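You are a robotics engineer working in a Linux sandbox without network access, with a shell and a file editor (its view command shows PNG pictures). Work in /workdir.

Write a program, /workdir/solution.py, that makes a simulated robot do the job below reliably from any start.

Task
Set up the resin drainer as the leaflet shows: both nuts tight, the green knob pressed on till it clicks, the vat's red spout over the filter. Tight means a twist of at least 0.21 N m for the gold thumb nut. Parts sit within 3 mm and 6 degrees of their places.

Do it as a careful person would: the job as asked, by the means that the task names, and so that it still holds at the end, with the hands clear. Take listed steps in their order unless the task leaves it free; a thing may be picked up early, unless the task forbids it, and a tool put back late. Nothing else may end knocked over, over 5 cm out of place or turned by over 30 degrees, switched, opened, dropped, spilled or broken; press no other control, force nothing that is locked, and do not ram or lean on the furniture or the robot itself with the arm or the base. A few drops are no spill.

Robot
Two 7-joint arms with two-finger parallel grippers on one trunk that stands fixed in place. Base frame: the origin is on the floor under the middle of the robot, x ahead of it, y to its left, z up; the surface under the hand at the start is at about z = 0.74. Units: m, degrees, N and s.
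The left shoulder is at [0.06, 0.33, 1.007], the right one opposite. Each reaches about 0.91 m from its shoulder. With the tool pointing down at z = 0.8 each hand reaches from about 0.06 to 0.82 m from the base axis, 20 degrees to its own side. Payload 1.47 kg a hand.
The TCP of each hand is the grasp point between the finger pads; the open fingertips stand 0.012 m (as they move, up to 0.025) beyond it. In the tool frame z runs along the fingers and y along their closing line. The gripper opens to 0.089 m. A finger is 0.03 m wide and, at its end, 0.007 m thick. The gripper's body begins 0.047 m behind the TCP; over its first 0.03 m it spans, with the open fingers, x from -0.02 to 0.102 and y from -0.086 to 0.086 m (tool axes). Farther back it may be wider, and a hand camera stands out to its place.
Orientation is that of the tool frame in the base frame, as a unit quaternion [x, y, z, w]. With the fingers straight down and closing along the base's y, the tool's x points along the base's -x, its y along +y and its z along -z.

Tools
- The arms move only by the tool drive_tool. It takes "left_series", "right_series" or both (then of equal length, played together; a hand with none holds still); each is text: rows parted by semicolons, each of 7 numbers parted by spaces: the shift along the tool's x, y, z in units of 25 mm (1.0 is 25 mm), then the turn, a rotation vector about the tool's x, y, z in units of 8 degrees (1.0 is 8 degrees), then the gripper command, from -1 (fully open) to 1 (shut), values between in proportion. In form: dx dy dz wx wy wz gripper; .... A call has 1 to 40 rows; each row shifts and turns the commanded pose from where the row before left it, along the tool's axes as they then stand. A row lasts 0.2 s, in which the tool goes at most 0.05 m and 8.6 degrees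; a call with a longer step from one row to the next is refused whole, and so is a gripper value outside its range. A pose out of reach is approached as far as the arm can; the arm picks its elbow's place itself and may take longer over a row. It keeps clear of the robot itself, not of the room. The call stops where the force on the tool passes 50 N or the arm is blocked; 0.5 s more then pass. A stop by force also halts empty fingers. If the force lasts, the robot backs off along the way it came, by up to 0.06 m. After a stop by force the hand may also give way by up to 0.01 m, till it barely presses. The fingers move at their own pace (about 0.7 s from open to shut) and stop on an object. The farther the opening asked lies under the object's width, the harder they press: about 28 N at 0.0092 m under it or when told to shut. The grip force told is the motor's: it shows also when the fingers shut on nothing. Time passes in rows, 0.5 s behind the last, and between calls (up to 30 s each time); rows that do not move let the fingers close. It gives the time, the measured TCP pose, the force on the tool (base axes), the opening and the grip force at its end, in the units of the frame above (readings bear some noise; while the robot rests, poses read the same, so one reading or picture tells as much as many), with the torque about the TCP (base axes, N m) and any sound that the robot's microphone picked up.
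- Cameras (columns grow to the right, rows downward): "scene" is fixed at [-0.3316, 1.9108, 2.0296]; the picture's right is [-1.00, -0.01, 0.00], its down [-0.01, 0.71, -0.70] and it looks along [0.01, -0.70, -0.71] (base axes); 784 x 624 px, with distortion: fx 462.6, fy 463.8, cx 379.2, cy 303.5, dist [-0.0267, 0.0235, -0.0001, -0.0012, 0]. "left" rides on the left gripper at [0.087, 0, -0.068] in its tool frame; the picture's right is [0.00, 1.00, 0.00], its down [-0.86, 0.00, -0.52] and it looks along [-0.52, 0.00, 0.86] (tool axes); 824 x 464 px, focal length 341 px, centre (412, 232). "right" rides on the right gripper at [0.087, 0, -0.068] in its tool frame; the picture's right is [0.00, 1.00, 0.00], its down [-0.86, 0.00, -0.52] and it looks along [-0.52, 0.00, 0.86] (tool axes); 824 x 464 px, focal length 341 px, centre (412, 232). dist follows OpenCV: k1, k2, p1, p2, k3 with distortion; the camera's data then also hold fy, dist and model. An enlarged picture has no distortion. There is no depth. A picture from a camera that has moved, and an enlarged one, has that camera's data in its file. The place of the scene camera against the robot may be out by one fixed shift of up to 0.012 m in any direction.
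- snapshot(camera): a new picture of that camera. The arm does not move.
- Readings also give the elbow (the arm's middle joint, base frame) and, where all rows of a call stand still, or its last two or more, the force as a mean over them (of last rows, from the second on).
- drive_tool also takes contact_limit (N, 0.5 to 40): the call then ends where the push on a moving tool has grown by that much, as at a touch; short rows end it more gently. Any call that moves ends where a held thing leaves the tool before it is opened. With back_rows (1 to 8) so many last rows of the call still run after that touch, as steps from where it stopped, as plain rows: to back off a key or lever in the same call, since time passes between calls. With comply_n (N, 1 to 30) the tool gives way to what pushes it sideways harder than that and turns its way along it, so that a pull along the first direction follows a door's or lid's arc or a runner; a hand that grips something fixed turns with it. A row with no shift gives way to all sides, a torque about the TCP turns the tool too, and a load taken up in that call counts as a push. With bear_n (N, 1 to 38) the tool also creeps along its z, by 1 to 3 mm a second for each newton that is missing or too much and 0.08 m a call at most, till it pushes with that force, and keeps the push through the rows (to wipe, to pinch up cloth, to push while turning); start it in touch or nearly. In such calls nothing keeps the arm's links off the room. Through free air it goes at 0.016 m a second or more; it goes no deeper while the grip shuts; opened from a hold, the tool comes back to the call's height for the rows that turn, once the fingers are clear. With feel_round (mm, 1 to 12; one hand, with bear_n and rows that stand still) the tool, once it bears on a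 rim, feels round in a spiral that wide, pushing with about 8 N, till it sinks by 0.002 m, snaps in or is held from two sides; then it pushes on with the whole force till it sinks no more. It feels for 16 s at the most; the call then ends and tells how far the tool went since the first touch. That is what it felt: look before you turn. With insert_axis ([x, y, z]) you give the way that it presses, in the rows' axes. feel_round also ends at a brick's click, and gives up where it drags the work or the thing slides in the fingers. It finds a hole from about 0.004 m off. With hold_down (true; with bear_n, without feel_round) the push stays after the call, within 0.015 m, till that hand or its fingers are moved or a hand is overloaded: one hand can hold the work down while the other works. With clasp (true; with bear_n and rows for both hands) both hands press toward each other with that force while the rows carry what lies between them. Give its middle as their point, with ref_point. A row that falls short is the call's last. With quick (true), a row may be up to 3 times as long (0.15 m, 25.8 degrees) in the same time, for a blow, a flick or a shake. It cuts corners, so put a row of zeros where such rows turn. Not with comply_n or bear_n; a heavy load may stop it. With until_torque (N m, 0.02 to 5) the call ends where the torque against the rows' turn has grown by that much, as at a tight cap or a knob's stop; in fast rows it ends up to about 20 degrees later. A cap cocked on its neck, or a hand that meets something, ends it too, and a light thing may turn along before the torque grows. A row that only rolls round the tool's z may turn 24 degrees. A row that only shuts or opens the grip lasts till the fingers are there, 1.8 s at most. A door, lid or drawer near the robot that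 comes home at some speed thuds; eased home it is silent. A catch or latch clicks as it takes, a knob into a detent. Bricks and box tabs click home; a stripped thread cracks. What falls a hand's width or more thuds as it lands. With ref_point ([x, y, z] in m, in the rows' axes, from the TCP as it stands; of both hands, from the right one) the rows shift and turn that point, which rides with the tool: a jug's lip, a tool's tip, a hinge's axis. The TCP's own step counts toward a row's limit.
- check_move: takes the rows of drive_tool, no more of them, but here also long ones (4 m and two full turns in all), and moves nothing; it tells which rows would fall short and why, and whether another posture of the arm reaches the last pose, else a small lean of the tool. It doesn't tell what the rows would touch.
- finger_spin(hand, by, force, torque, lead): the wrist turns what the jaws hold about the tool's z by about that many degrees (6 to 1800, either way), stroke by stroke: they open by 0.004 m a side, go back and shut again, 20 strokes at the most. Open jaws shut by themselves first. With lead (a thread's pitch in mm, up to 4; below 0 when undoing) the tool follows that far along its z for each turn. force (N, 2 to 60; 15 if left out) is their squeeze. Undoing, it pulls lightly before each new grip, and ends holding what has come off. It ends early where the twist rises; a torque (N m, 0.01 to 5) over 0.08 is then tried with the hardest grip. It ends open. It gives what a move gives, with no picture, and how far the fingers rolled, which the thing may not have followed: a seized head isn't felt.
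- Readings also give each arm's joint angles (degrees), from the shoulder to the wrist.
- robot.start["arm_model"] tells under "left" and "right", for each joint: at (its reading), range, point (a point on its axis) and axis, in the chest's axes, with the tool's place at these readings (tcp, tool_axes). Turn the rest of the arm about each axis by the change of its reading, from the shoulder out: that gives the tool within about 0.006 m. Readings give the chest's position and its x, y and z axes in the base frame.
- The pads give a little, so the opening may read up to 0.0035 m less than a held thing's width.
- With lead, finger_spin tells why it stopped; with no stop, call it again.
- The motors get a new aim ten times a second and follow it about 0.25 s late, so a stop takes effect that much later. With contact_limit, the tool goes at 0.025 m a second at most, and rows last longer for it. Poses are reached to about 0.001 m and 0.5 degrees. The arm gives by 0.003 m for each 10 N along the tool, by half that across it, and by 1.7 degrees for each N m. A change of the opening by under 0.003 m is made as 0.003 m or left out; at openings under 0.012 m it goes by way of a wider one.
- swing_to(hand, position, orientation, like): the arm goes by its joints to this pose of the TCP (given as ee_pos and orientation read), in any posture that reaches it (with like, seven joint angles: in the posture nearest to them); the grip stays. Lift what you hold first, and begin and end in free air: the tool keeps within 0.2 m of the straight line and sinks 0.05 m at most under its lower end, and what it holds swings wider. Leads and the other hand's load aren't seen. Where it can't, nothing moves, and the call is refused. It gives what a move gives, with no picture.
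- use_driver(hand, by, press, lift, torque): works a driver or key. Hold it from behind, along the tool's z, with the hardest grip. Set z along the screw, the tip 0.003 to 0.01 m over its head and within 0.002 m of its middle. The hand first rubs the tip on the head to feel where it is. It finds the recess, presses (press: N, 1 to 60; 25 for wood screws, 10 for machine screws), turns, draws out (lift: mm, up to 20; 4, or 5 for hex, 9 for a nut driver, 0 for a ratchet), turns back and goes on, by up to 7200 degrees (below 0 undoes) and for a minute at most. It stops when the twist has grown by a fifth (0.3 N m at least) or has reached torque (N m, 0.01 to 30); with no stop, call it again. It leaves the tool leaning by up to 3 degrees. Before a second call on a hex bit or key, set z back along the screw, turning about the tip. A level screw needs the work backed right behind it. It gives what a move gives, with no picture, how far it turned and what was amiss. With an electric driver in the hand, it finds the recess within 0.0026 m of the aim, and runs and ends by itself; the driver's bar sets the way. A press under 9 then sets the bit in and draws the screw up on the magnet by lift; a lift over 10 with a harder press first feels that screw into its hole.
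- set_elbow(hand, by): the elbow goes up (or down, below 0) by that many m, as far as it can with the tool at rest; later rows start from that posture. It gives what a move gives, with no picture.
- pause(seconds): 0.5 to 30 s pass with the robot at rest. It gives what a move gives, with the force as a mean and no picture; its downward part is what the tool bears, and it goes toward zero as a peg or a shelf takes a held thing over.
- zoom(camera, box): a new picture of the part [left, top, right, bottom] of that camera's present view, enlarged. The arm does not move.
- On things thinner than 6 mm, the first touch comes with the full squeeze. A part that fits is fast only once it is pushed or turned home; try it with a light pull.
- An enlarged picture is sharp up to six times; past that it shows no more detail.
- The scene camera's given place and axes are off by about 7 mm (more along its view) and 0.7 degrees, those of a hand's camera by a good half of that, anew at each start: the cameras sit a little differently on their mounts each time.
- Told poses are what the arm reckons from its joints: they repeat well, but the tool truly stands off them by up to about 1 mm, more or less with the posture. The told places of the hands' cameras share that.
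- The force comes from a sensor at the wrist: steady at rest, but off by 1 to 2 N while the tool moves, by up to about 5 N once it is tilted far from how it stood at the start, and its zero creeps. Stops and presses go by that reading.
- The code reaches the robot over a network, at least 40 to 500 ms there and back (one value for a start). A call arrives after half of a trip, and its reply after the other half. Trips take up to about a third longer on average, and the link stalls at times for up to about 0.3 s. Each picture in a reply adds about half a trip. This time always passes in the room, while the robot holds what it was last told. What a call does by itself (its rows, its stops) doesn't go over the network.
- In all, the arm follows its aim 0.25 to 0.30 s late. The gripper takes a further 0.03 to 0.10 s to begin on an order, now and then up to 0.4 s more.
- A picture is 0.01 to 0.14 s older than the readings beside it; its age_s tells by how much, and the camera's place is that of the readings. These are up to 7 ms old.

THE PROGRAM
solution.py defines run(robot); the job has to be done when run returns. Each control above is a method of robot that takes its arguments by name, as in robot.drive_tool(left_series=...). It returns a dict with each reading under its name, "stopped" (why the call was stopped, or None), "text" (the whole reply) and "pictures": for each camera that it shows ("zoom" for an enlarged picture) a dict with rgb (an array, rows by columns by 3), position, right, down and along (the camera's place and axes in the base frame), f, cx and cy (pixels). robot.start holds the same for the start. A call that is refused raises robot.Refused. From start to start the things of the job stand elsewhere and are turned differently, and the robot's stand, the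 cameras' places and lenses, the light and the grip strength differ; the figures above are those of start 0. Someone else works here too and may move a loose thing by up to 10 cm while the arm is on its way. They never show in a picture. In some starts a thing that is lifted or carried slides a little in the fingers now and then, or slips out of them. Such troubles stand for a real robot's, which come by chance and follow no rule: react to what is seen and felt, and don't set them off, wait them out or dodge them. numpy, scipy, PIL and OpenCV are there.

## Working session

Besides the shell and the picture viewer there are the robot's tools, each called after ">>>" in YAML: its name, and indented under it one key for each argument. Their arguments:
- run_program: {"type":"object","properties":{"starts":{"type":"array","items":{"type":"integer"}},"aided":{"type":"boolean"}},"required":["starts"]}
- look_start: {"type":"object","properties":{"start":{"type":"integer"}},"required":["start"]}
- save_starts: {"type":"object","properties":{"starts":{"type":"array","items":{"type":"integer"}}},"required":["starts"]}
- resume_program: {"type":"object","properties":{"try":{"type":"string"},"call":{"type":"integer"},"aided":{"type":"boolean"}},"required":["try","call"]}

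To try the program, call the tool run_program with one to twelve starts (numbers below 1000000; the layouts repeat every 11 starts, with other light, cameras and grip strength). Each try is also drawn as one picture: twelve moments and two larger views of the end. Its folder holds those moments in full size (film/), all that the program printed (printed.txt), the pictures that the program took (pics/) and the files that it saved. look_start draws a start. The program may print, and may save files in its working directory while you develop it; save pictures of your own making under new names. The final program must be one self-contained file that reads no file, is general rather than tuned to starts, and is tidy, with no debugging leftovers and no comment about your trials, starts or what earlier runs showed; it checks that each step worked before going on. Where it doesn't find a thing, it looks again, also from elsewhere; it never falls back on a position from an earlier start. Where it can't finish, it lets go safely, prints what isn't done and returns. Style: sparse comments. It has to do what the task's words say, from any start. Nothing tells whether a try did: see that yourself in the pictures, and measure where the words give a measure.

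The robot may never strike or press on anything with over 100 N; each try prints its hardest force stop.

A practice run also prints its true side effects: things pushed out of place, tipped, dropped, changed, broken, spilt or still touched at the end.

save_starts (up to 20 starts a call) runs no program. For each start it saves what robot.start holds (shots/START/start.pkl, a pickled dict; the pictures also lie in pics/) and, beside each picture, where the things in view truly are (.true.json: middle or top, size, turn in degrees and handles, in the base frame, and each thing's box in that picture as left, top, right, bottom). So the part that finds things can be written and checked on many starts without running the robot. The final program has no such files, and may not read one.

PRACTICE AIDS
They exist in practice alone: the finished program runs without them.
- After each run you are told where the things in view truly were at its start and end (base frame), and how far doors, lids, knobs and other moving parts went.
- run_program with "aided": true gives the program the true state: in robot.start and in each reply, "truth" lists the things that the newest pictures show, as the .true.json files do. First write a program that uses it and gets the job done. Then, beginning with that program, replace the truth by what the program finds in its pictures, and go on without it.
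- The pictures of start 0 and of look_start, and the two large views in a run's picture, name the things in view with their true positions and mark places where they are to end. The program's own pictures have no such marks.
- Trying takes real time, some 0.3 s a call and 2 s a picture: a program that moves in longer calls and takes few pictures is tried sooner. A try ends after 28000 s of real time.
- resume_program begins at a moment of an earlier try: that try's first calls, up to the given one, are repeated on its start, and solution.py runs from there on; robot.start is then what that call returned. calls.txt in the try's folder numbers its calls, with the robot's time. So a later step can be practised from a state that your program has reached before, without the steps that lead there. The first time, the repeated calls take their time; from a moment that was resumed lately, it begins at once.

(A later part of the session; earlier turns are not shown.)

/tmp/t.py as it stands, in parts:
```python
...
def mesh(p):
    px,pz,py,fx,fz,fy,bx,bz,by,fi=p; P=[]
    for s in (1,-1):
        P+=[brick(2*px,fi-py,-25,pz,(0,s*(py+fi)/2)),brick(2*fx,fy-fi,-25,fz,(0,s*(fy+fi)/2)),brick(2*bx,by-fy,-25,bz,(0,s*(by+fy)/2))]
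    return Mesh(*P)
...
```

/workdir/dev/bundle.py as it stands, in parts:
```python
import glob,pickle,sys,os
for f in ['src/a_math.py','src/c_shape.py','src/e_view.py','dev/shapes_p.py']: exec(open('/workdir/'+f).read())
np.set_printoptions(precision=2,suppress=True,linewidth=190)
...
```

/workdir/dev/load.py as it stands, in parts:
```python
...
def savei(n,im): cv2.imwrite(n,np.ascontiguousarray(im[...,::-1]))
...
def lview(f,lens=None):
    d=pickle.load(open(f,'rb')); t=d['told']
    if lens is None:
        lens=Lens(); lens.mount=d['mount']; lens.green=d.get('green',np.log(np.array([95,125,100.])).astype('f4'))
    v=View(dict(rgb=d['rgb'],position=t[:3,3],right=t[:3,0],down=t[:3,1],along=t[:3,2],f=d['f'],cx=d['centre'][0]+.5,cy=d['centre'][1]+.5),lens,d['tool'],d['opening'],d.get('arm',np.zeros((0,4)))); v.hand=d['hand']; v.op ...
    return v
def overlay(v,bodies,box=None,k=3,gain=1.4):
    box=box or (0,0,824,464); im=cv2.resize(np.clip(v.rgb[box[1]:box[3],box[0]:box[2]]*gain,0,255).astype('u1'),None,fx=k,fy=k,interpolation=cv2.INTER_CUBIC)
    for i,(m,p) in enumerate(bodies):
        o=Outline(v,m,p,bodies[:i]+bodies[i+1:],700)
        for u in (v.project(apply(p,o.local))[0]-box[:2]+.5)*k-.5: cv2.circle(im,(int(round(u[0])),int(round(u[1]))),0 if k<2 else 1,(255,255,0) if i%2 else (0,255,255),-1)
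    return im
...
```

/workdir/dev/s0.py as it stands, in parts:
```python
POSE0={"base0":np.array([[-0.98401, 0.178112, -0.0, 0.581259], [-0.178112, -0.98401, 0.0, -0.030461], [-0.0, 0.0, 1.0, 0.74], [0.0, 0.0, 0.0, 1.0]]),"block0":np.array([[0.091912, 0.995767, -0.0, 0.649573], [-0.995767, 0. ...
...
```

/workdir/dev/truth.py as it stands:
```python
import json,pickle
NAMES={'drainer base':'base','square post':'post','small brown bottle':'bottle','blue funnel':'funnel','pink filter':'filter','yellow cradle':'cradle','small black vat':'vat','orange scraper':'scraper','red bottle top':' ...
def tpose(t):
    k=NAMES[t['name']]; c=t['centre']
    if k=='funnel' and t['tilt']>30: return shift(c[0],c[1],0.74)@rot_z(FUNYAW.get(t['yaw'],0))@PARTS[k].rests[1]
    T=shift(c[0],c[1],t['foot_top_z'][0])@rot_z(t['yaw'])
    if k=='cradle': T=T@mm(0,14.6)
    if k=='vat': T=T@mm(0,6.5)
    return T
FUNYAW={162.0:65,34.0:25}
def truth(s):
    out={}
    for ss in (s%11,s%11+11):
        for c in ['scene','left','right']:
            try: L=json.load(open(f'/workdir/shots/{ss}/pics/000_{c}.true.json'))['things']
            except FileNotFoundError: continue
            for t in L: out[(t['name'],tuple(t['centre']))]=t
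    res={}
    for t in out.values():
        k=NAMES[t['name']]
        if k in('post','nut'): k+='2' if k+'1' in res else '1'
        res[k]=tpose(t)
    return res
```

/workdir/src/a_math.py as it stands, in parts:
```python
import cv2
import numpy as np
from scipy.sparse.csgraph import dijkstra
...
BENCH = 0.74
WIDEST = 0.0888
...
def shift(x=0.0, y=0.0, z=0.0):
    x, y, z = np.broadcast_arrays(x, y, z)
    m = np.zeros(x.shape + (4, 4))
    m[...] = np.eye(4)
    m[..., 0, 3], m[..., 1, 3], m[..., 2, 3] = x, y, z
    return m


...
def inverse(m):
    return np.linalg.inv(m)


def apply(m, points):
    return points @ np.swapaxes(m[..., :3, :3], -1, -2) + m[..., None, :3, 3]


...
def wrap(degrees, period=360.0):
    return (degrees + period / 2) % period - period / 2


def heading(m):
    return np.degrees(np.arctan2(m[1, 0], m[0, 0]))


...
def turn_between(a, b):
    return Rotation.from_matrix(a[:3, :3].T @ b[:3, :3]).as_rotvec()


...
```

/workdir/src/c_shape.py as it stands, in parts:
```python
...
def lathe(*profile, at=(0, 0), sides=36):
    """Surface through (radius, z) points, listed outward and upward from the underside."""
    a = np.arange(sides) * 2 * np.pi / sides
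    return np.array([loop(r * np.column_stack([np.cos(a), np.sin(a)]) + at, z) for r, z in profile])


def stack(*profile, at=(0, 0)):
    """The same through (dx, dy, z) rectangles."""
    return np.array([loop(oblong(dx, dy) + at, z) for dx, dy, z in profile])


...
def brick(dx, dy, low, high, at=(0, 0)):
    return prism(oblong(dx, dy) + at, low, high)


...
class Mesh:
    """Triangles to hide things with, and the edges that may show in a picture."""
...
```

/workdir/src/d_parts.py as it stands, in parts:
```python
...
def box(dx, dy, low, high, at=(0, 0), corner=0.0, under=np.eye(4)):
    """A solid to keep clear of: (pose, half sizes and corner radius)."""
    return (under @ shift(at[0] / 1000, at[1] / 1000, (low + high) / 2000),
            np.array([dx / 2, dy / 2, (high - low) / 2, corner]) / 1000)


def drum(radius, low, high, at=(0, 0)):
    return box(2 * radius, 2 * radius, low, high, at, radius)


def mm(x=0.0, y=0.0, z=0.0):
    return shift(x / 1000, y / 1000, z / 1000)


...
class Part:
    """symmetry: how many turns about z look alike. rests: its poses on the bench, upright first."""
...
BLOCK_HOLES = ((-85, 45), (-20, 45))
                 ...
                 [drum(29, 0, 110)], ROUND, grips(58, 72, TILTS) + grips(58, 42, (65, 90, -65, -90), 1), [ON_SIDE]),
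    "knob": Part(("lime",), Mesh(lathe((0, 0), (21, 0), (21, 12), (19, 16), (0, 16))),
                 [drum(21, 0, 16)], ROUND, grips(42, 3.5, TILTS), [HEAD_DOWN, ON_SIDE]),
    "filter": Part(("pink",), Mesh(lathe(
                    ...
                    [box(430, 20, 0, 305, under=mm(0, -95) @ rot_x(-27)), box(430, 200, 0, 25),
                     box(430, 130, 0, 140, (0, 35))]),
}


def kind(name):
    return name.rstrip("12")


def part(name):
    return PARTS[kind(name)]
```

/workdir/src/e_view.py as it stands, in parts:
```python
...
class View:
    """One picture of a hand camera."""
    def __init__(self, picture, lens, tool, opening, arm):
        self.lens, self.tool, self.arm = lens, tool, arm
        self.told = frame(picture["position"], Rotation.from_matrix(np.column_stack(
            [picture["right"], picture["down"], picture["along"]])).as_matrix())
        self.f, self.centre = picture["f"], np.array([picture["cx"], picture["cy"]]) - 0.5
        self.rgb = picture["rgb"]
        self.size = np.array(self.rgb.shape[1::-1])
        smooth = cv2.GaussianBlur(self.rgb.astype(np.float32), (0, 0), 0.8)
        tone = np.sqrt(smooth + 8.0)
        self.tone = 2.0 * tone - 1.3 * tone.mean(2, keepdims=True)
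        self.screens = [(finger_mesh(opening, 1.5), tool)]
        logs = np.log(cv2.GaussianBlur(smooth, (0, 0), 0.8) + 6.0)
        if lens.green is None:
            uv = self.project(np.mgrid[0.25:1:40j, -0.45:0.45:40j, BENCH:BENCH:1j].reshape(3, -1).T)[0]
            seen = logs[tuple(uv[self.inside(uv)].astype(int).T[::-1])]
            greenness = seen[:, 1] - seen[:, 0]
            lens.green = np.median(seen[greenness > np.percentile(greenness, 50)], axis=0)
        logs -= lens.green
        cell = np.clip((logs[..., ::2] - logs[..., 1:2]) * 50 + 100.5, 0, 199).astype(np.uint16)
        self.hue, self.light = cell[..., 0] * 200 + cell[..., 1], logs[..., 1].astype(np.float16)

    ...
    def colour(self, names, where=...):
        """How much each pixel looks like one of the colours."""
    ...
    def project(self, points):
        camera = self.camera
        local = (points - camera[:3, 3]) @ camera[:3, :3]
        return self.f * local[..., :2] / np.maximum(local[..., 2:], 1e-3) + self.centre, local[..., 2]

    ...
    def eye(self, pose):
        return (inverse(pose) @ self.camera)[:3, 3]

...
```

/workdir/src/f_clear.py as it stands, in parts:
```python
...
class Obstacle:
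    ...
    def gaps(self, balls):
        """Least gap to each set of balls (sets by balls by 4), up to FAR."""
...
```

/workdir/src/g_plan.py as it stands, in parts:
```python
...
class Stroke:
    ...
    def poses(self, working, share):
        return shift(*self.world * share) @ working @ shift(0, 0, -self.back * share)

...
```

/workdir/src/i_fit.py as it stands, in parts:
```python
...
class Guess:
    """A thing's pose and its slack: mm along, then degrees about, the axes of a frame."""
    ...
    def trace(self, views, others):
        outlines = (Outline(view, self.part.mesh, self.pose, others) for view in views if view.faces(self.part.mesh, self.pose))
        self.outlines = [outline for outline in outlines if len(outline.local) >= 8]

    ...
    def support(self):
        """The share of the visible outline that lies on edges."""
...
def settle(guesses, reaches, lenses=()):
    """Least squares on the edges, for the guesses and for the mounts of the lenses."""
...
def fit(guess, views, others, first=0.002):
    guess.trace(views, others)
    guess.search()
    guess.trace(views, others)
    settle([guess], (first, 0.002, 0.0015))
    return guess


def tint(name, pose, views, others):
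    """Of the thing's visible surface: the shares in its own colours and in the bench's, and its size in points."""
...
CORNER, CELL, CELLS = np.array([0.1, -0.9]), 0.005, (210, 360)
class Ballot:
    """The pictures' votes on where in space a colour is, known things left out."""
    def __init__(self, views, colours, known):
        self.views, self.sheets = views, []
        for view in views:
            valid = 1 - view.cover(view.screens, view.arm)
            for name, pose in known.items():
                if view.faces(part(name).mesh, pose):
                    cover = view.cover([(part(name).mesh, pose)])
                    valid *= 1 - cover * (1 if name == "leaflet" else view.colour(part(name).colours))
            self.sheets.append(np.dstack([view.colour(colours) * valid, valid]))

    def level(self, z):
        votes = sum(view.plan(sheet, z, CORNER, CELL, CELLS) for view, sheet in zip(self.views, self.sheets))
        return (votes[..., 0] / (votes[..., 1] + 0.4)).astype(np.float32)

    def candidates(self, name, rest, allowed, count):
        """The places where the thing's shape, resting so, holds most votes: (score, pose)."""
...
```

View /tmp/m.png

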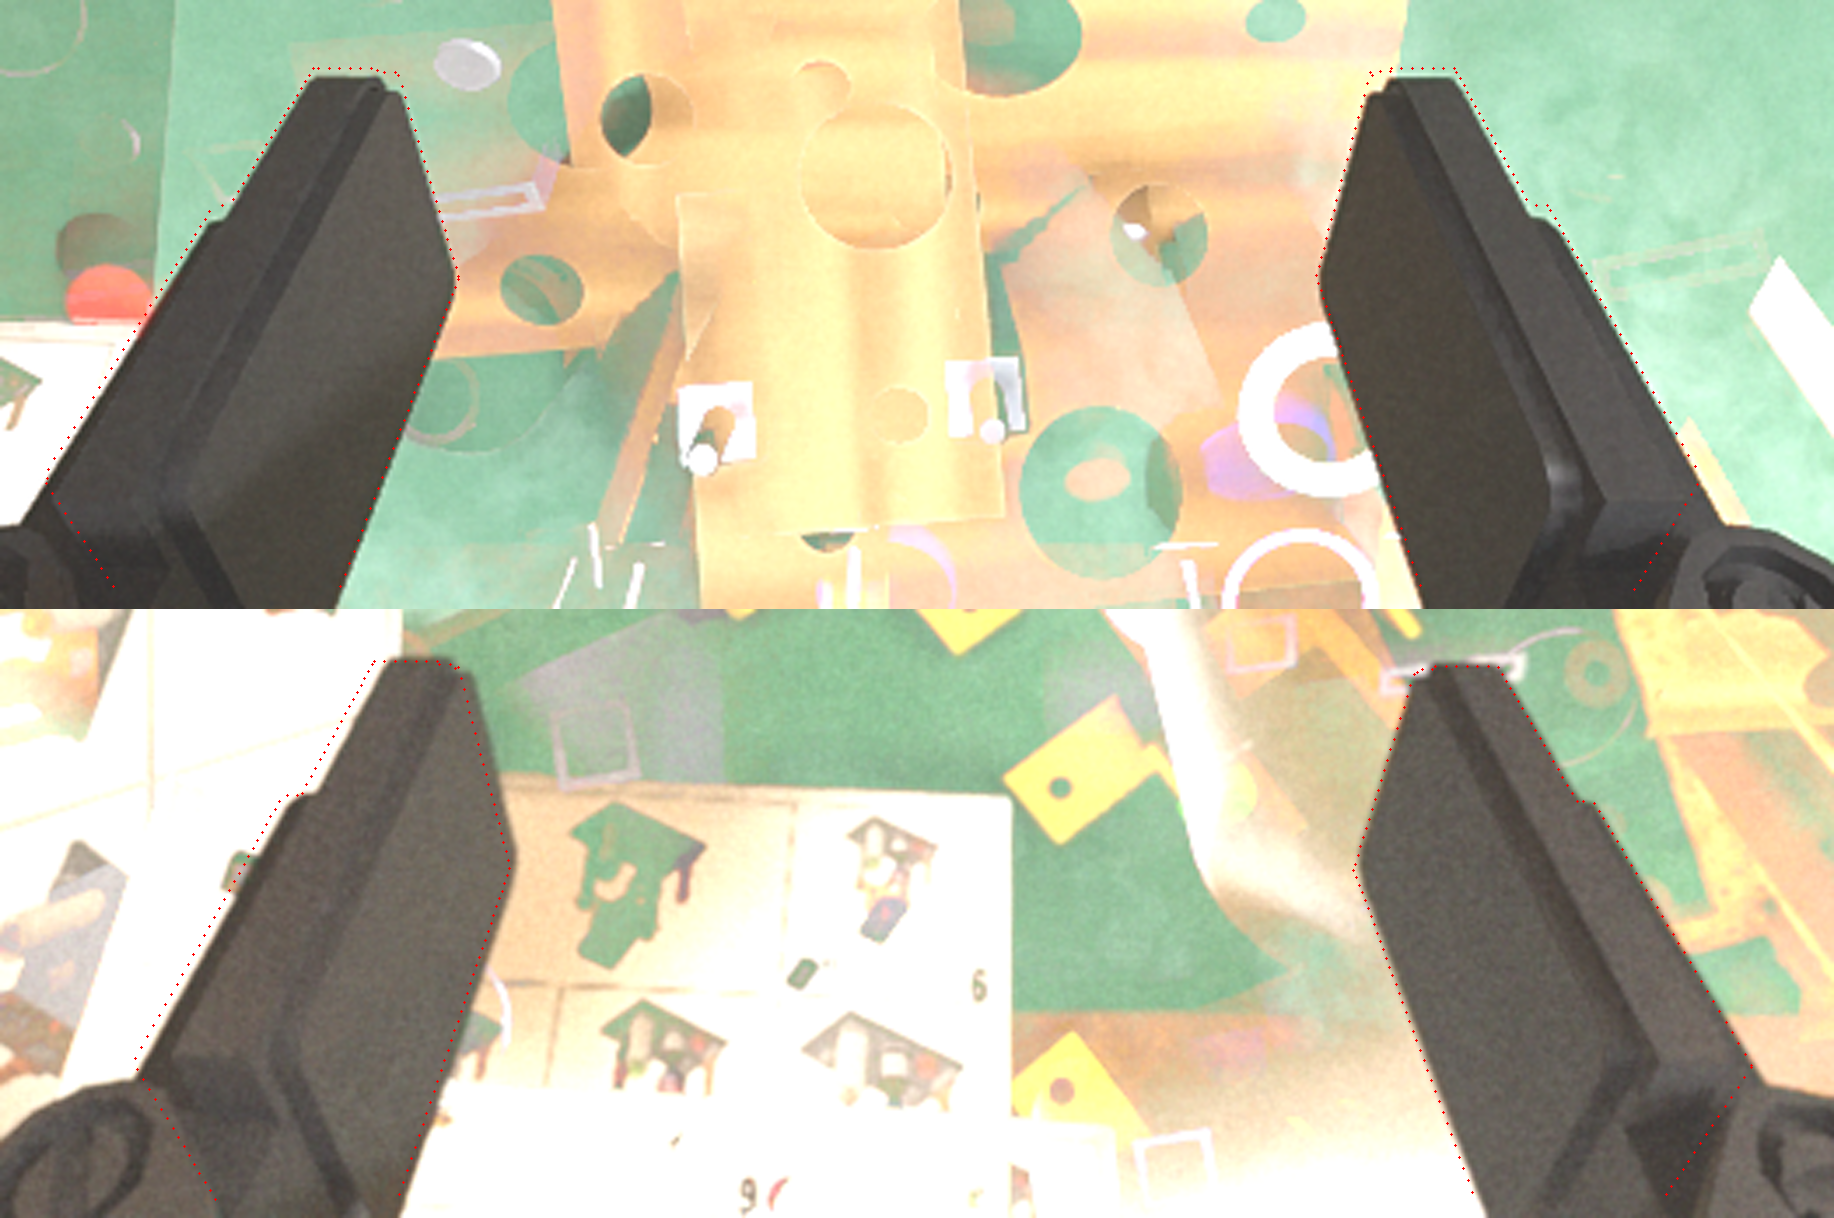

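```bash
cd /workdir; python3 - <<'E'
s=open('src/d_parts.py').read()
s=s.replace('''box(430, 130, 0, 140, (0, 35))]),
''','''box(430, 130, 0, 140, (0, 35))]),
    "fingers": Part(("black",), Mesh(*[piece for s in (1, -1) for piece in (
        brick(28.7, 2, -27, 10.9, (0, s * 45.45)), brick(28.5, 6, -45, 11.4, (0, s * 49.45)),
        brick(24.4, 2.8, -45, -2.5, (0, s * 53.8)))]), []),
''')
s=s.replace('lathe((0, 0), (21, 0), (21, 12), (19, 16), (0, 16))','lathe((0, 0), (21, 0), (21, 13), (17, 16.5), (0, 19))').replace('[drum(21, 0, 16)]','[drum(21, 0, 18)]')
open('src/d_parts.py','w').write(s)
s=open('src/i_fit.py').read()
s=s.replace('''            self.sheets.append(np.dstack([view.colour(colours) * valid, valid]))''','''            vote = 0.65 * view.colour(colours) + 0.35 * (1 - view.colour(("bench",))) * (colours != ("bench",))
            self.sheets.append(np.dstack([vote * valid, valid]))''')
open('src/i_fit.py','w').write(s)
s=open('src/a_math.py').read()
s=s.replace('import cv2\n','import copy\n\nimport cv2\n')
open('src/a_math.py','w').write(s)
E
cat > src/j_world.py <<'E'
# ---------------------------------------------------------------- what stands where

SEARCH_ORDER = ("leaflet", "cradle", "base", "block", "vat", "post1", "post2", "scraper", "funnel", "knob", "cap",
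                "filter", "spindle", "roll", "bottle", "nut1", "nut2")
IN_BLOCK = {"post": [mm(*at, 6) for at in BLOCK_HOLES], "scraper": [mm(104, -26, 6)]}


def middle(name, pose):
    return apply(pose, part(name).mesh.middle[None])[0]


class World:
    def __init__(self):
        self.poses = {}
        self.low, self.high = np.array([0.22, -0.55]), np.array([1.015, 0.5])

    def room(self):
        """The bench and the walls behind and beside it, and wherever the leaflet may be while it is not found."""
        solids = [box(840, 1700, 700, 740, (620, 0)), box(100, 2000, 0, 2000, (self.high[0] * 1000 + 50, 0)),
                  box(2000, 100, 0, 2000, (600, self.low[1] * 1000 - 50))]
        if "leaflet" not in self.poses:
            solids += [box(820, 1500, 700, 950, (620, 0)), box(300, 800, 700, 1020, (900, -400))]
        return solids

    def bodies(self, *without):
        return [(part(name).mesh, pose) for name, pose in self.poses.items() if name not in without]

    def measure_bench(self, views):
        green = cv2.morphologyEx((Ballot(views, ("bench",), {}).level(BENCH) > 0.3).astype(np.uint8),
                                 cv2.MORPH_OPEN, np.ones((3, 3), np.uint8))
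        labels, stats = cv2.connectedComponentsWithStats(green)[1:3]
        top = labels == 1 + stats[1:, cv2.CC_STAT_AREA].argmax()
        rows, columns = np.flatnonzero(top.sum(1) > 30), np.flatnonzero(top.sum(0) > 30)
        self.low, self.high = (CORNER + np.array([rows[k], columns[k]]) * CELL for k in (0, -1))

    def judge(self, guess, views):
        """How well the fitted thing explains the pictures: about 1 if it is there, under 0.5 if not."""
        own, bench, seen = tint(guess.name, guess.pose, views, self.bodies(guess.name))
        if kind(guess.name) == "post":
            return guess.support() + 0.2 * (1 - bench)
        return (guess.support() + 0.2) * min(1.0, 0.3 + 1.4 * own) * (1 - bench) * min(1.0, seen / 12)

    def overlaps(self, name, pose):
        points = apply(pose, part(name).skin)
        balls = np.column_stack([points, np.zeros(len(points))])[:, None]
        return any((Obstacle(part(known).solids, at).gaps(balls) < -0.003).mean() > 0.1
                   for known, at in self.poses.items() if known != name and (known != "block" or kind(name) not in IN_BLOCK))

    def find(self, name, views, near=None, enough=0.6):
        """Look for a thing anywhere on the bench, or within 0.13 m of near. Notes its pose if it is found."""
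        self.poses.pop(name, None)
        thing, others = part(name), self.bodies()
        cells = CORNER + np.stack(np.mgrid[:CELLS[0], :CELLS[1]], -1) * CELL
        allowed = ((cells > self.low - 0.01) & (cells < self.high + 0.01)).all(2)
        if near is not None:
            allowed &= np.linalg.norm(cells - near[:2], axis=2) < 0.13

        def guesses():
            if kind(name) in IN_BLOCK and "block" in self.poses:
                places = [self.poses["block"] @ at for at in IN_BLOCK[kind(name)]]
                yield [Guess(name, pose, (1.5, 1.5, 0, 1.5, 1.5, 2), pose) for pose in places]
            ballot = Ballot(views, thing.colours, self.poses)
            for rest in thing.rests:
                places = [pose for score, pose in ballot.candidates(name, rest, allowed, 4) if score > 0.1]
                yield [Guess(name, pose, (6, 6, 0, 0, 0, 4), shift(*middle(name, pose))) for pose in places]

        best, found = enough, None
        for group in guesses():
            for guess in group:
                if not self.overlaps(name, guess.pose):
                    score = self.judge(fit(guess, views, others, 0.004), views)
                    if score > best:
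                        best, found = score, guess.pose
            if best > 0.85:
                break
        if found is not None:
            self.poses[name] = found
        return best * (found is not None)

    @staticmethod
    def finger_guess(views):
        """The open fingers, which stand out where the brightest of several pictures is taken."""
        first = views[0]
        picture = dict(first.picture, rgb=np.max([view.rgb for view in views], axis=0))
        view = View(picture, first.lens, first.tool, WIDEST, first.arm[:0])
        view.screens = []
        guess = fit(Guess("fingers", view.tool, (5, 5, 5, 0, 0, 0), view.tool), [view], [], 0.003)
        view.lens.mount = inverse(view.told) @ view.tool @ inverse(guess.pose) @ view.camera
        guess = Guess("fingers", view.tool, (0.15, 0.15, 0.15, 0, 0, 0), view.tool)
        guess.trace([view], [])
        return guess

    def calibrate(self, views, fingers, names):
        """Fit a camera's mount to its own fingers and to the things that it saw from several sides."""
        guesses = [Guess(name, self.poses[name], (4, 4, 0, 0, 0, 2)) for name in names]
        for reaches in ((0.005, 0.004, 0.003), (0.002, 0.002, 0.0015)):
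            for guess in guesses:
                guess.trace(views, self.bodies(guess.name))
            settle(guesses + [fingers], reaches, [views[0].lens])

    def survey(self, views):
        groups = [[view for view in views if view.lens is lens] for lens in {view.lens: 0 for view in views}]
        fingers = [self.finger_guess(group) for group in groups]
        self.measure_bench(views)
        for names, enough in ((SEARCH_ORDER[:5], 0.3), (SEARCH_ORDER, 0.6)):
            self.scores = {name: self.find(name, views, enough=enough) for name in names}
            for group, guess in zip(groups, fingers):
                self.calibrate(group, guess, [name for name in SEARCH_ORDER[1:5] if name in self.poses])
E
sed -i 's/        self.rgb = picture\["rgb"\]/        self.picture, self.rgb = picture, picture["rgb"]/' src/e_view.py
cat > dev/t_survey.py <<'E'
exec(open('/workdir/dev/load.py').read())
def err(n,P,T):
    o=[]
    for k,t in T.items():
        if kind(k)==kind(n): o.append((np.linalg.norm((P[:3,3]-t[:3,3]))*1000, 0 if part(n).round else wrap(heading(P)-heading(t),360/part(n).symmetry)))
    return min(o) if o else (0,0)
for s in map(int,sys.argv[1:]):
    vs,T=survey(s); t0=time.time(); w=World(); w.survey(vs)
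    print(s,w.low,w.high,round(time.time()-t0,1),[np.r_[l.mount[:3,3]*1000,np.degrees(turn_between(np.eye(4),l.mount))].round(1).tolist() for l in (vs[0].lens,vs[1].lens)])
    print('   ',' '.join(f'{n[:4]}:{w.scores[n]:.2f}'+('/%.0f/%.0f'%err(n,w.poses[n],T) if n in w.poses else '/MISSING') for n in SEARCH_ORDER),flush=True)
    pickle.dump((w.poses,[vs[0].lens.mount,vs[1].lens.mount],w.low,w.high),open(f'/tmp/w{s}.pkl','wb'))
E
export OMP_NUM_THREADS=1 OPENBLAS_NUM_THREADS=1; python3 dev/t_survey.py 0 1 2 3 4 5 > /tmp/a.txt 2>&1 & python3 dev/t_survey.py 6 7 8 9 10 > /tmp/b.txt 2>&1; wait; cat /tmp/a.txt /tmp/b.txt
```

```text
0 [ 0.21  -0.655] [1.01  0.895] 16.2 [[2.9, -3.9, -5.0, 0.4, 0.1, -0.1], [-3.8, -3.7, -6.4, -0.2, 0.4, -0.4]]
    leaf:0.00/MISSING crad:1.07/2/0 base:1.02/2/0 bloc:1.10/2/0 vat:0.97/2/-0 post:1.05/3/2 post:1.03/1/-0 scra:0.93/4/1 funn:0.92/3/0 knob:0.81/19/0 cap:1.13/3/0 filt:1.05/2/0 spin:0.97/3/0 roll:1.13/1/0 bott:0.89/2/0 nut1:1.00/1/0 nut2:0.91/1/0
1 [ 0.205 -0.7  ] [1.005 0.535] 17.8 [[1.3, 0.1, 5.2, 0.0, -0.1, 0.2], [0.7, 1.0, -1.8, -0.1, -0.3, 0.6]]
    leaf:0.00/MISSING crad:1.09/2/-0 base:0.99/3/0 bloc:0.87/2/1 vat:0.79/27/-179 post:0.99/2/-1 post:0.89/7/2 scra:0.86/9/3 funn:0.94/8/0 knob:0.73/19/0 cap:1.16/1/0 filt:0.85/6/0 spin:0.78/5/0 roll:1.02/4/0 bott:0.82/4/0 nut1:0.89/4/0 nut2:0.87/4/0
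2 [ 0.205 -0.6  ] [1.    0.895] 16.7 [[2.2, -1.9, 0.7, 0.1, -0.2, 0.1], [-3.8, 0.6, 4.1, 0.4, -0.1, -0.0]]
    leaf:0.00/MISSING crad:0.99/2/-0 base:0.98/1/-0 bloc:1.06/2/0 vat:0.80/27/-180 post:1.07/1/0 post:1.06/3/-1 scra:0.91/4/-0 funn:0.84/3/0 knob:0.88/3/0 cap:1.16/1/0 filt:0.91/3/0 spin:0.98/2/0 roll:1.15/0/0 bott:0.95/4/0 nut1:0.83/2/0 nut2:0.79/2/0
3 [ 0.21 -0.65] [1.005 0.585] 16.7 [[-1.1, -0.9, -5.4, -0.1, -0.0, 0.4], [0.9, -1.1, 2.0, 0.1, 0.2, -0.1]]
    leaf:0.67/1/-1 crad:1.05/0/1 base:1.04/1/-0 bloc:1.14/1/0 vat:0.92/0/-0 post:1.06/1/0 post:1.02/0/-1 scra:0.99/3/-1 funn:0.82/1/0 knob:0.72/0/0 cap:1.11/1/0 filt:1.08/0/0 spin:0.98/1/0 roll:1.15/0/0 bott:0.97/1/0 nut1:0.86/1/0 nut2:0.84/2/0
4 [ 0.21  -0.555] [1.005 0.895] 15.2 [[-1.1, -0.2, -2.3, 0.2, 0.0, 0.2], [0.8, -0.4, -3.4, -0.3, 0.1, 0.1]]
    leaf:0.00/MISSING crad:0.98/1/-1 base:1.04/1/-0 bloc:1.15/1/0 vat:0.93/1/-0 post:1.10/0/1 post:1.03/1/1 scra:0.95/2/1 funn:0.90/1/0 knob:0.88/1/0 cap:1.12/0/0 filt:1.02/1/0 spin:0.98/1/0 roll:1.19/1/0 bott:0.93/1/0 nut1:0.90/1/0 nut2:0.84/0/0
5 [ 0.205 -0.55 ] [1.005 0.685] 17.6 [[2.2, -2.3, 5.1, -0.1, -0.2, -0.1], [0.2, 1.8, 9.6, -0.4, -0.1, -0.1]]
    leaf:0.96/2/-0 crad:1.07/1/1 base:1.05/1/0 bloc:1.12/1/-0 vat:1.04/0/-0 post:1.13/1/1 post:1.10/1/2 scra:0.94/2/0 funn:0.85/1/0 knob:0.89/1/0 cap:1.07/1/0 filt:1.08/1/0 spin:1.01/1/0 roll:1.20/1/0 bott:1.03/1/0 nut1:0.91/1/0 nut2:0.80/1/0
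6 [ 0.2  -0.56] [1.005 0.895] 18.5 [[-1.2, -1.4, -0.8, 0.1, 0.0, -0.0], [-3.0, 4.2, 7.1, -0.0, 0.2, 0.1]]
    leaf:0.00/MISSING crad:0.00/MISSING base:0.78/2/0 bloc:0.92/2/-0 vat:0.64/14/-0 post:1.13/2/1 post:1.03/3/0 scra:0.65/6/-4 funn:0.96/1/0 knob:0.00/MISSING cap:1.10/2/0 filt:0.67/2/0 spin:0.98/1/0 roll:0.94/2/0 bott:0.79/2/0 nut1:0.62/4/0 nut2:0.00/MISSING
7 [ 0.205 -0.65 ] [1.005 0.585] 15.8 [[-0.6, -1.3, 7.9, 0.3, 0.1, -0.1], [0.9, -2.9, -5.5, -0.1, -0.7, -0.2]]
    leaf:0.73/1/-0 crad:1.10/0/-0 base:1.06/0/-1 bloc:1.15/0/0 vat:1.00/1/1 post:1.06/1/-0 post:1.02/2/0 scra:0.93/5/-1 funn:0.95/11/0 knob:0.86/19/0 cap:1.08/1/0 filt:1.05/1/0 spin:0.96/1/0 roll:1.13/0/0 bott:0.77/2/0 nut1:0.89/1/0 nut2:0.84/2/0
8 [ 0.21  -0.755] [1.005 0.485] 15.5 [[-0.7, 1.2, 3.5, 0.0, -0.1, 0.1], [0.4, -2.1, -0.8, -0.4, 0.0, 0.3]]
    leaf:0.00/MISSING crad:1.04/1/-1 base:1.04/1/0 bloc:1.13/0/0 vat:0.96/1/-0 post:1.04/1/-0 post:1.01/1/0 scra:0.85/5/-1 funn:0.90/1/0 knob:0.82/1/0 cap:1.13/1/0 filt:1.06/1/0 spin:0.93/1/0 roll:1.11/1/0 bott:0.97/1/0 nut1:0.87/1/0 nut2:0.82/1/0
9 [ 0.205 -0.695] [1.005 0.605] 16.5 [[3.7, 2.8, 9.1, -0.1, 0.4, -0.5], [-1.8, -2.3, 3.7, 0.3, -0.3, -0.1]]
    leaf:0.00/MISSING crad:1.07/1/-0 base:0.86/2/-0 bloc:1.14/1/-0 vat:0.88/0/-0 post:1.03/1/0 post:1.05/2/2 scra:0.98/3/1 funn:0.92/1/0 knob:0.76/2/0 cap:0.93/2/0 filt:0.99/2/0 spin:0.85/3/0 roll:1.19/1/0 bott:0.77/3/0 nut1:0.83/1/0 nut2:0.67/0/0
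10 [ 0.21 -0.55] [1.005 0.69 ] 15.7 [[3.2, -0.7, -4.5, 0.4, 0.4, -0.5], [-2.1, -1.5, -2.4, -0.1, 0.1, 0.2]]
    leaf:0.00/MISSING crad:1.05/1/-1 base:1.03/1/-0 bloc:1.13/0/-0 vat:0.92/0/-0 post:1.08/1/1 post:1.01/1/3 scra:0.94/3/0 funn:0.90/0/0 knob:0.77/1/0 cap:1.13/1/0 filt:1.08/1/0 spin:0.98/1/0 roll:1.18/0/0 bott:0.97/0/0 nut1:0.88/1/0 nut2:0.86/1/0
```

```bash
cd /workdir; cat > /tmp/t.py <<'E'
exec(open('/workdir/dev/load.py').read())
ims=[]
for s in (0,8):
    vs,T=survey(s); P,M,lo,hi=pickle.load(open(f'/tmp/w{s}.pkl','rb')); vs[0].lens.mount,vs[1].lens.mount=M
    ims+= [overlay(v,[(part('leaflet').mesh,T['leaflet'])],None,1,1.0) for v in (vs[4],vs[5],vs[8])]
    g=Guess('leaflet',T['leaflet'],(6,6,0,0,0,4)); fit(g,vs,[]); print(g.support(),tint('leaflet',g.pose,vs,[]),(g.pose-T['leaflet'])[:3,3]*1000, T['leaflet'][:3,3])
    a=np.zeros(CELLS,'f4'); a[26:182,20:340]=1
    print([(round(sc,2),p[:2,3],heading(p)) for sc,p in Ballot(vs,('white',),{}).candidates('leaflet',np.eye(4),a,4)])
savei('/tmp/m.png',np.hstack([np.vstack(ims[:3]),np.vstack(ims[3:])]))
E
python3 /tmp/t.py; ls runs/00[6-9]_start0 runs/010_start0 | grep pkl | tr '\n' ' '
```

```text
0.69486904 (np.float32(0.8958027), np.float32(0.00021303215), 186) [3.457 0.665 0.   ] [ 0.895 -0.37   0.74 ]
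[(np.float32(0.39), array([ 0.87 , -0.365]), np.float64(-90.00000000000001)), (np.float32(0.36), array([ 0.885, -0.365]), np.float64(90.0)), (np.float32(0.34), array([ 0.985, -0.355]), np.float64(97.5)), (np.float32(0.32), array([ 0.875, -0.25 ]), np.float64(180.0))]
0.63928425 (np.float32(0.8731478), np.float32(0.00025352422), 135) [ 3.469 -0.13   0.   ] [ 0.879 -0.509  0.74 ]
[(np.float32(0.37), array([ 0.86 , -0.455]), np.float64(-97.5)), (np.float32(0.37), array([ 0.925, -0.42 ]), np.float64(135.0)), (np.float32(0.34), array([ 0.865, -0.455]), np.float64(82.5)), (np.float32(0.34), array([ 0.835, -0.485]), np.float64(-45.000000000000014))]
post2_done.pkl post2_held.pkl post2_over.pkl post2_pre.pkl scraper_done.pkl scraper_held.pkl scraper_over.pkl scraper_pre.pkl spindle_done.pkl spindle_held.pkl spindle_over.pkl spindle_pre.pkl post1_held.pkl post1_pre.pkl post2_done.pkl post2_held.pkl post2_over.pkl post2_pre.pkl post2_rim.pkl post2_rim_z.pkl post2_touch.pkl post2_touch_z.pkl cradle_done.pkl cradle_held.pkl cradle_over.pkl cradle_pre.pkl cradle_rim0.pkl cradle_rim0_z.pkl cradle_rim1.pkl cradle_rim1_z.pkl nut2_held.pkl nut2_over.pkl nut2_pre.pkl nut2_rim.pkl nut2_rim_z.pkl nut2_spin0.pkl nut2_spin0_z.pkl nut2_spin1.pkl nut2_spin1_z.pkl nut2_spin2.pkl nut2_spin2_z.pkl nut2_spin3.pkl nut2_spin3_z.pkl nut2_touch.pkl nut2_touch_z.pkl post1_done.pkl post1_held.pkl post1_over.pkl post1_pre.pkl post1_rim.pkl post1_rim_z.pkl post1_touch.pkl post1_touch_z.pkl post2_done.pkl post2_held.pkl post2_over.pkl post2_pre.pkl post2_rim.pkl post2_rim_z.pkl post2_touch.pkl post2_touch_z.pkl bottle_done.pkl bottle_done_z.pkl bottle_held.pkl bottle_held_z.pkl bottle_over.pkl bottle_pre.pkl bottle_rim.pkl bottle_rim_z.pkl bottle_touch.pkl bottle_touch_z.pkl cap_done.pkl cap_done_z.pkl cap_held.pkl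 cap_held_z.pkl cap_over.pkl cap_pre.pkl cap_rim.pkl cap_rim_z.pkl cap_touch.pkl cap_touch_z.pkl cradle_done.pkl cradle_done_z.pkl cradle_held.pkl cradle_held_z.pkl cradle_over.pkl cradle_pre.pkl cradle_rim.pkl cradle_rim_z.pkl cradle_touch.pkl cradle_touch_z.pkl filter_done.pkl filter_done_z.pkl filter_held.pkl filter_held_z.pkl filter_over.pkl filter_pre.pkl filter_rim.pkl filter_rim_z.pkl filter_touch.pkl filter_touch_z.pkl funnel_done.pkl funnel_done_z.pkl funnel_held.pkl funnel_held_z.pkl funnel_over.pkl funnel_pre.pkl funnel_rim.pkl funnel_rim_z.pkl funnel_touch.pkl funnel_touch_z.pkl knob_done.pkl knob_done_z.pkl knob_held.pkl knob_held_z.pkl knob_over.pkl knob_pre.pkl knob_rim.pkl knob_rim_z.pkl knob_touch.pkl knob_touch_z.pkl nut2_done.pkl nut2_done_z.pkl nut2_held.pkl nut2_held_z.pkl nut2_over.pkl nut2_pre.pkl nut2_rim.pkl nut2_rim_z.pkl nut2_touch.pkl nut2_touch_z.pkl post1_done.pkl post1_done_z.pkl post1_held.pkl post1_held_z.pkl post1_over.pkl post1_pre.pkl post1_rim.pkl post1_rim_z.pkl post1_touch.pkl post1_touch_z.pkl post2_done.pkl post2_done_z.pkl post2_held.pkl post2_held_z.pkl post2_over.pkl post2_pre.pkl post2_rim.pkl post2_rim_z.pkl post2_touch.pkl post2_touch_z.pkl roll_done.pkl roll_done_z.pkl roll_held.pkl roll_held_z.pkl roll_over.pkl roll_pre.pkl roll_rim.pkl roll_rim_z.pkl roll_touch.pkl roll_touch_z.pkl scraper_done.pkl scraper_done_z.pkl scraper_held.pkl scraper_held_z.pkl scraper_over.pkl scraper_pre.pkl scraper_rim.pkl scraper_rim_z.pkl scraper_touch.pkl scraper_touch_z.pkl spindle_done.pkl spindle_done_z.pkl spindle_held.pkl spindle_held_z.pkl spindle_over.pkl spindle_pre.pkl spindle_rim.pkl spindle_rim_z.pkl spindle_touch.pkl spindle_touch_z.pkl vat_done.pkl vat_done_z.pkl vat_held.pkl vat_held_z.pkl vat_over.pkl vat_pre.pkl vat_rim.pkl vat_rim_z.pkl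 vat_touch.pkl vat_touch_z.pkl knob_done.pkl knob_done_z.pkl knob_held.pkl knob_over.pkl knob_pre.pkl spindle_done.pkl spindle_done_z.pkl spindle_held.pkl spindle_over.pkl spindle_pre.pkl 
```

View /tmp/m.png

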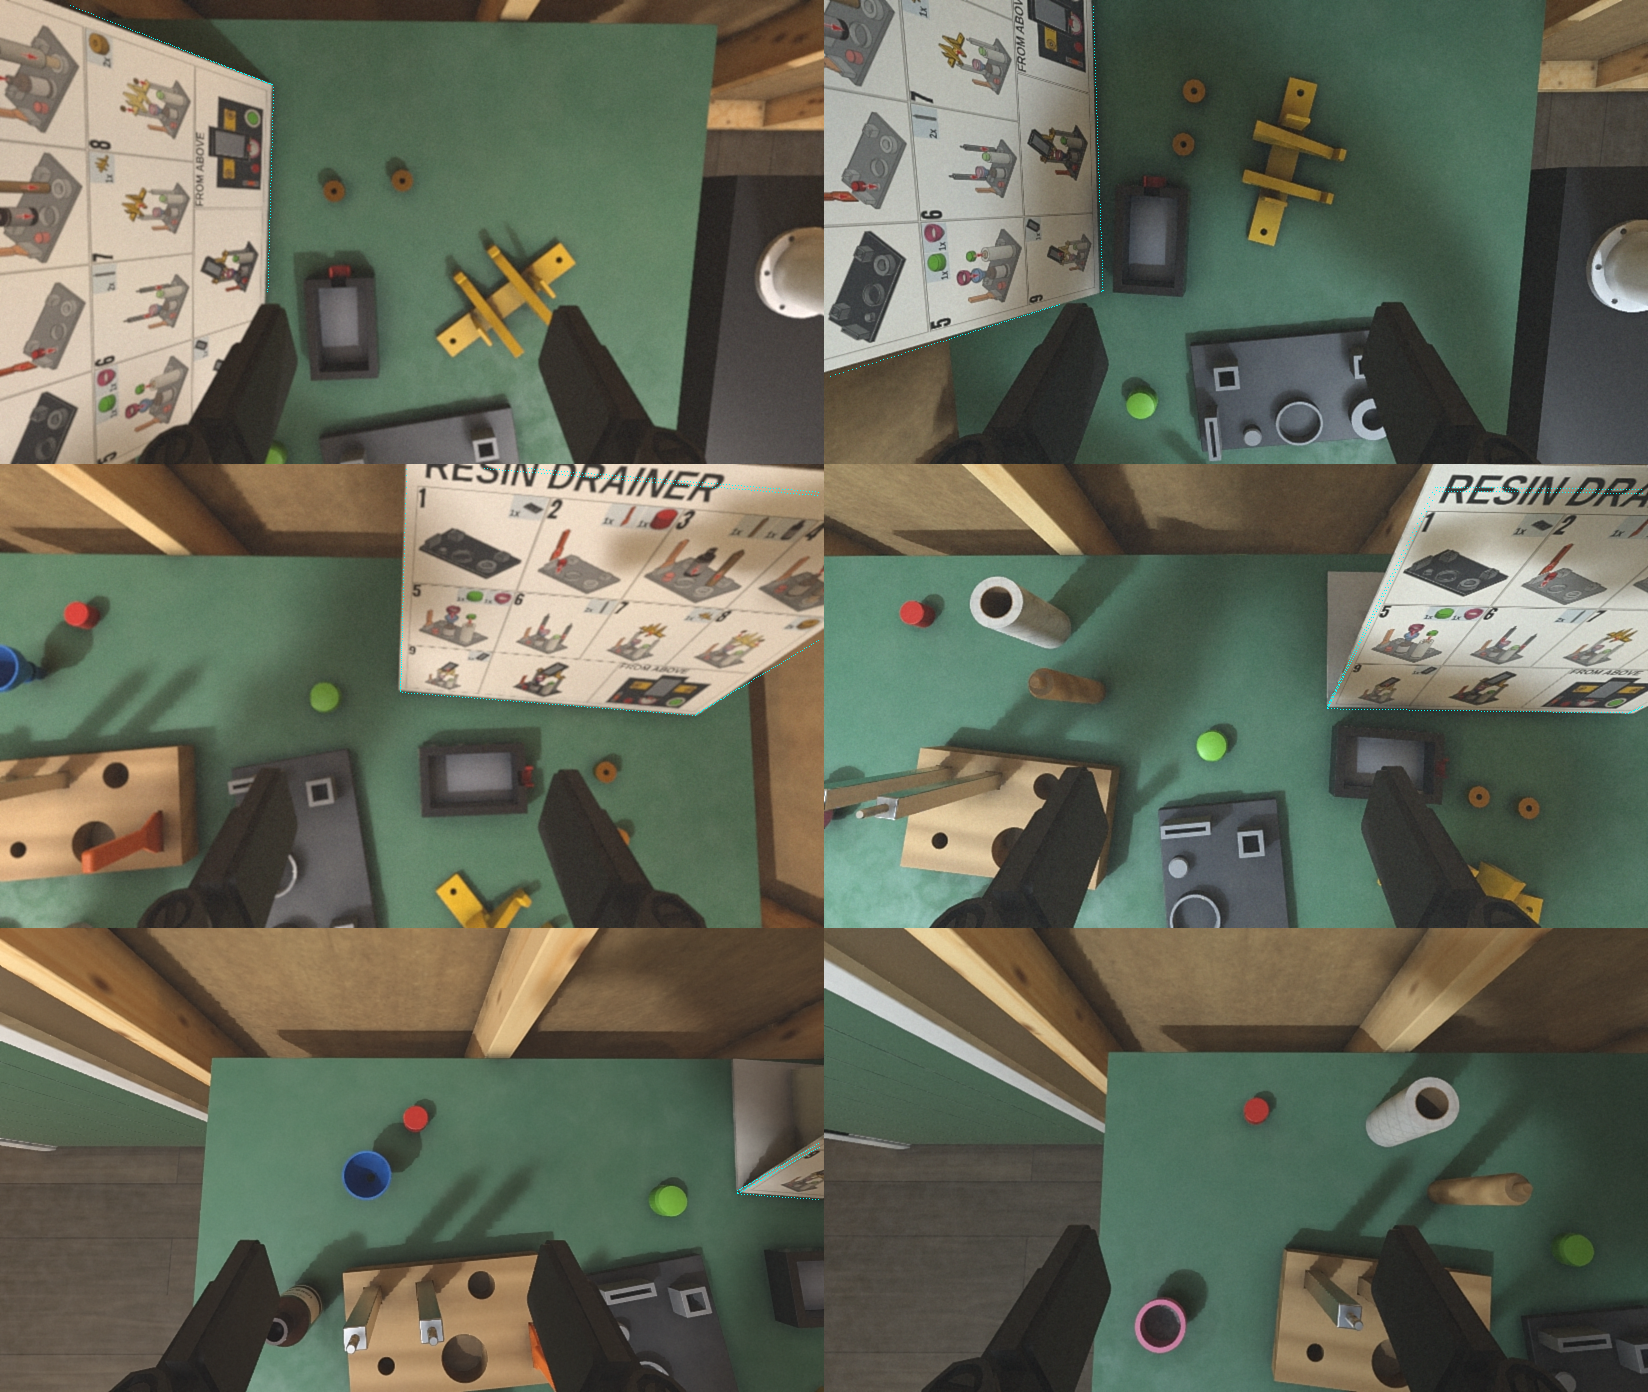

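```bash
cd /workdir; grep -h -A12 leaflet shots/0/pics/000_scene.true.json | tr -d ' \n' | cut -c1-300; echo; cat > /tmp/t.py <<'E'
exec(open('/workdir/dev/load.py').read()); exec(open('dev/s0.py').read())
P={}
for k,v in POSE0.items(): P[k[:-1]+(str(int(k[-1])+1) if k[:-1] in('post','nut') else '')]=v.copy() if 0 else v
P={ (k[:-1]+str(int(k[-1])+1) if k[:-1] in('post','nut') else k):v for k,v in POSE0.items()}
ims=[]
for n in sys.argv[1:]:
    a=lview(f'runs/009_start0/{n}_pre.pkl'); b=lview(f'runs/009_start0/{n}_held.pkl')
    g=fit(Guess(n,P[n],(2,2,0,1,1,2) if kind(n) in IN_BLOCK else (2,2,0,0,0,2)),[a],[(part('block').mesh,P['block'])])
    h=fit(Guess(n,shift(0,0,0.05)@g.pose,(2,2,0.7,1,1,2) if kind(n) in IN_BLOCK else (2,2,0.7,0.3,0.3,2)),[b],[])
    print(n,round(g.support(),2),round(h.support(),2),(g.pose-P[n])[:3,3]*1000,(h.pose-g.pose)[:3,3]*1000)
    for v,x in ((a,g),(b,h)):
        uv=v.project(apply(x.pose,part(n).mesh.points))[0]; c=(uv.min(0)+uv.max(0))/2; r=min(231,(uv.max(0)-uv.min(0)).max()/2+10); c=np.clip(c,r,v.size-r-1)
        box=tuple(int(t) for t in (*(c-r),*(c+r))); im=overlay(v,[(part(n).mesh,x.pose)],box,470/(2*r),1.3); ims.append(cv2.resize(im,(470,470)))
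while len(ims)%4: ims.append(ims[0]*0)
savei('/tmp/m.png',np.vstack([np.hstack(ims[i:i+4]) for i in range(0,len(ims),4)]))
E
sed -i 's/0 if k<2 else 1,(255,255,0) if i%2 else (0,255,255),-1)/1 if k>1.2 else 0,(255,255,0) if i%2 else (0,255,255),-1)/; s/bodies\[i+1:\],700)/bodies[i+1:],150)/' dev/load.py
python3 /tmp/t.py scraper cap spindle bottle funnel roll knob filter
```

```text
Traceback (most recent call last):
  File "/tmp/t.py", line 8, in <module>
    g=fit(Guess(n,P[n],(2,2,0,1,1,2) if kind(n) in IN_BLOCK else (2,2,0,0,0,2)),[a],[(part('block').mesh,P['block'])])
                  ~^^^
KeyError: 'scraper'
```

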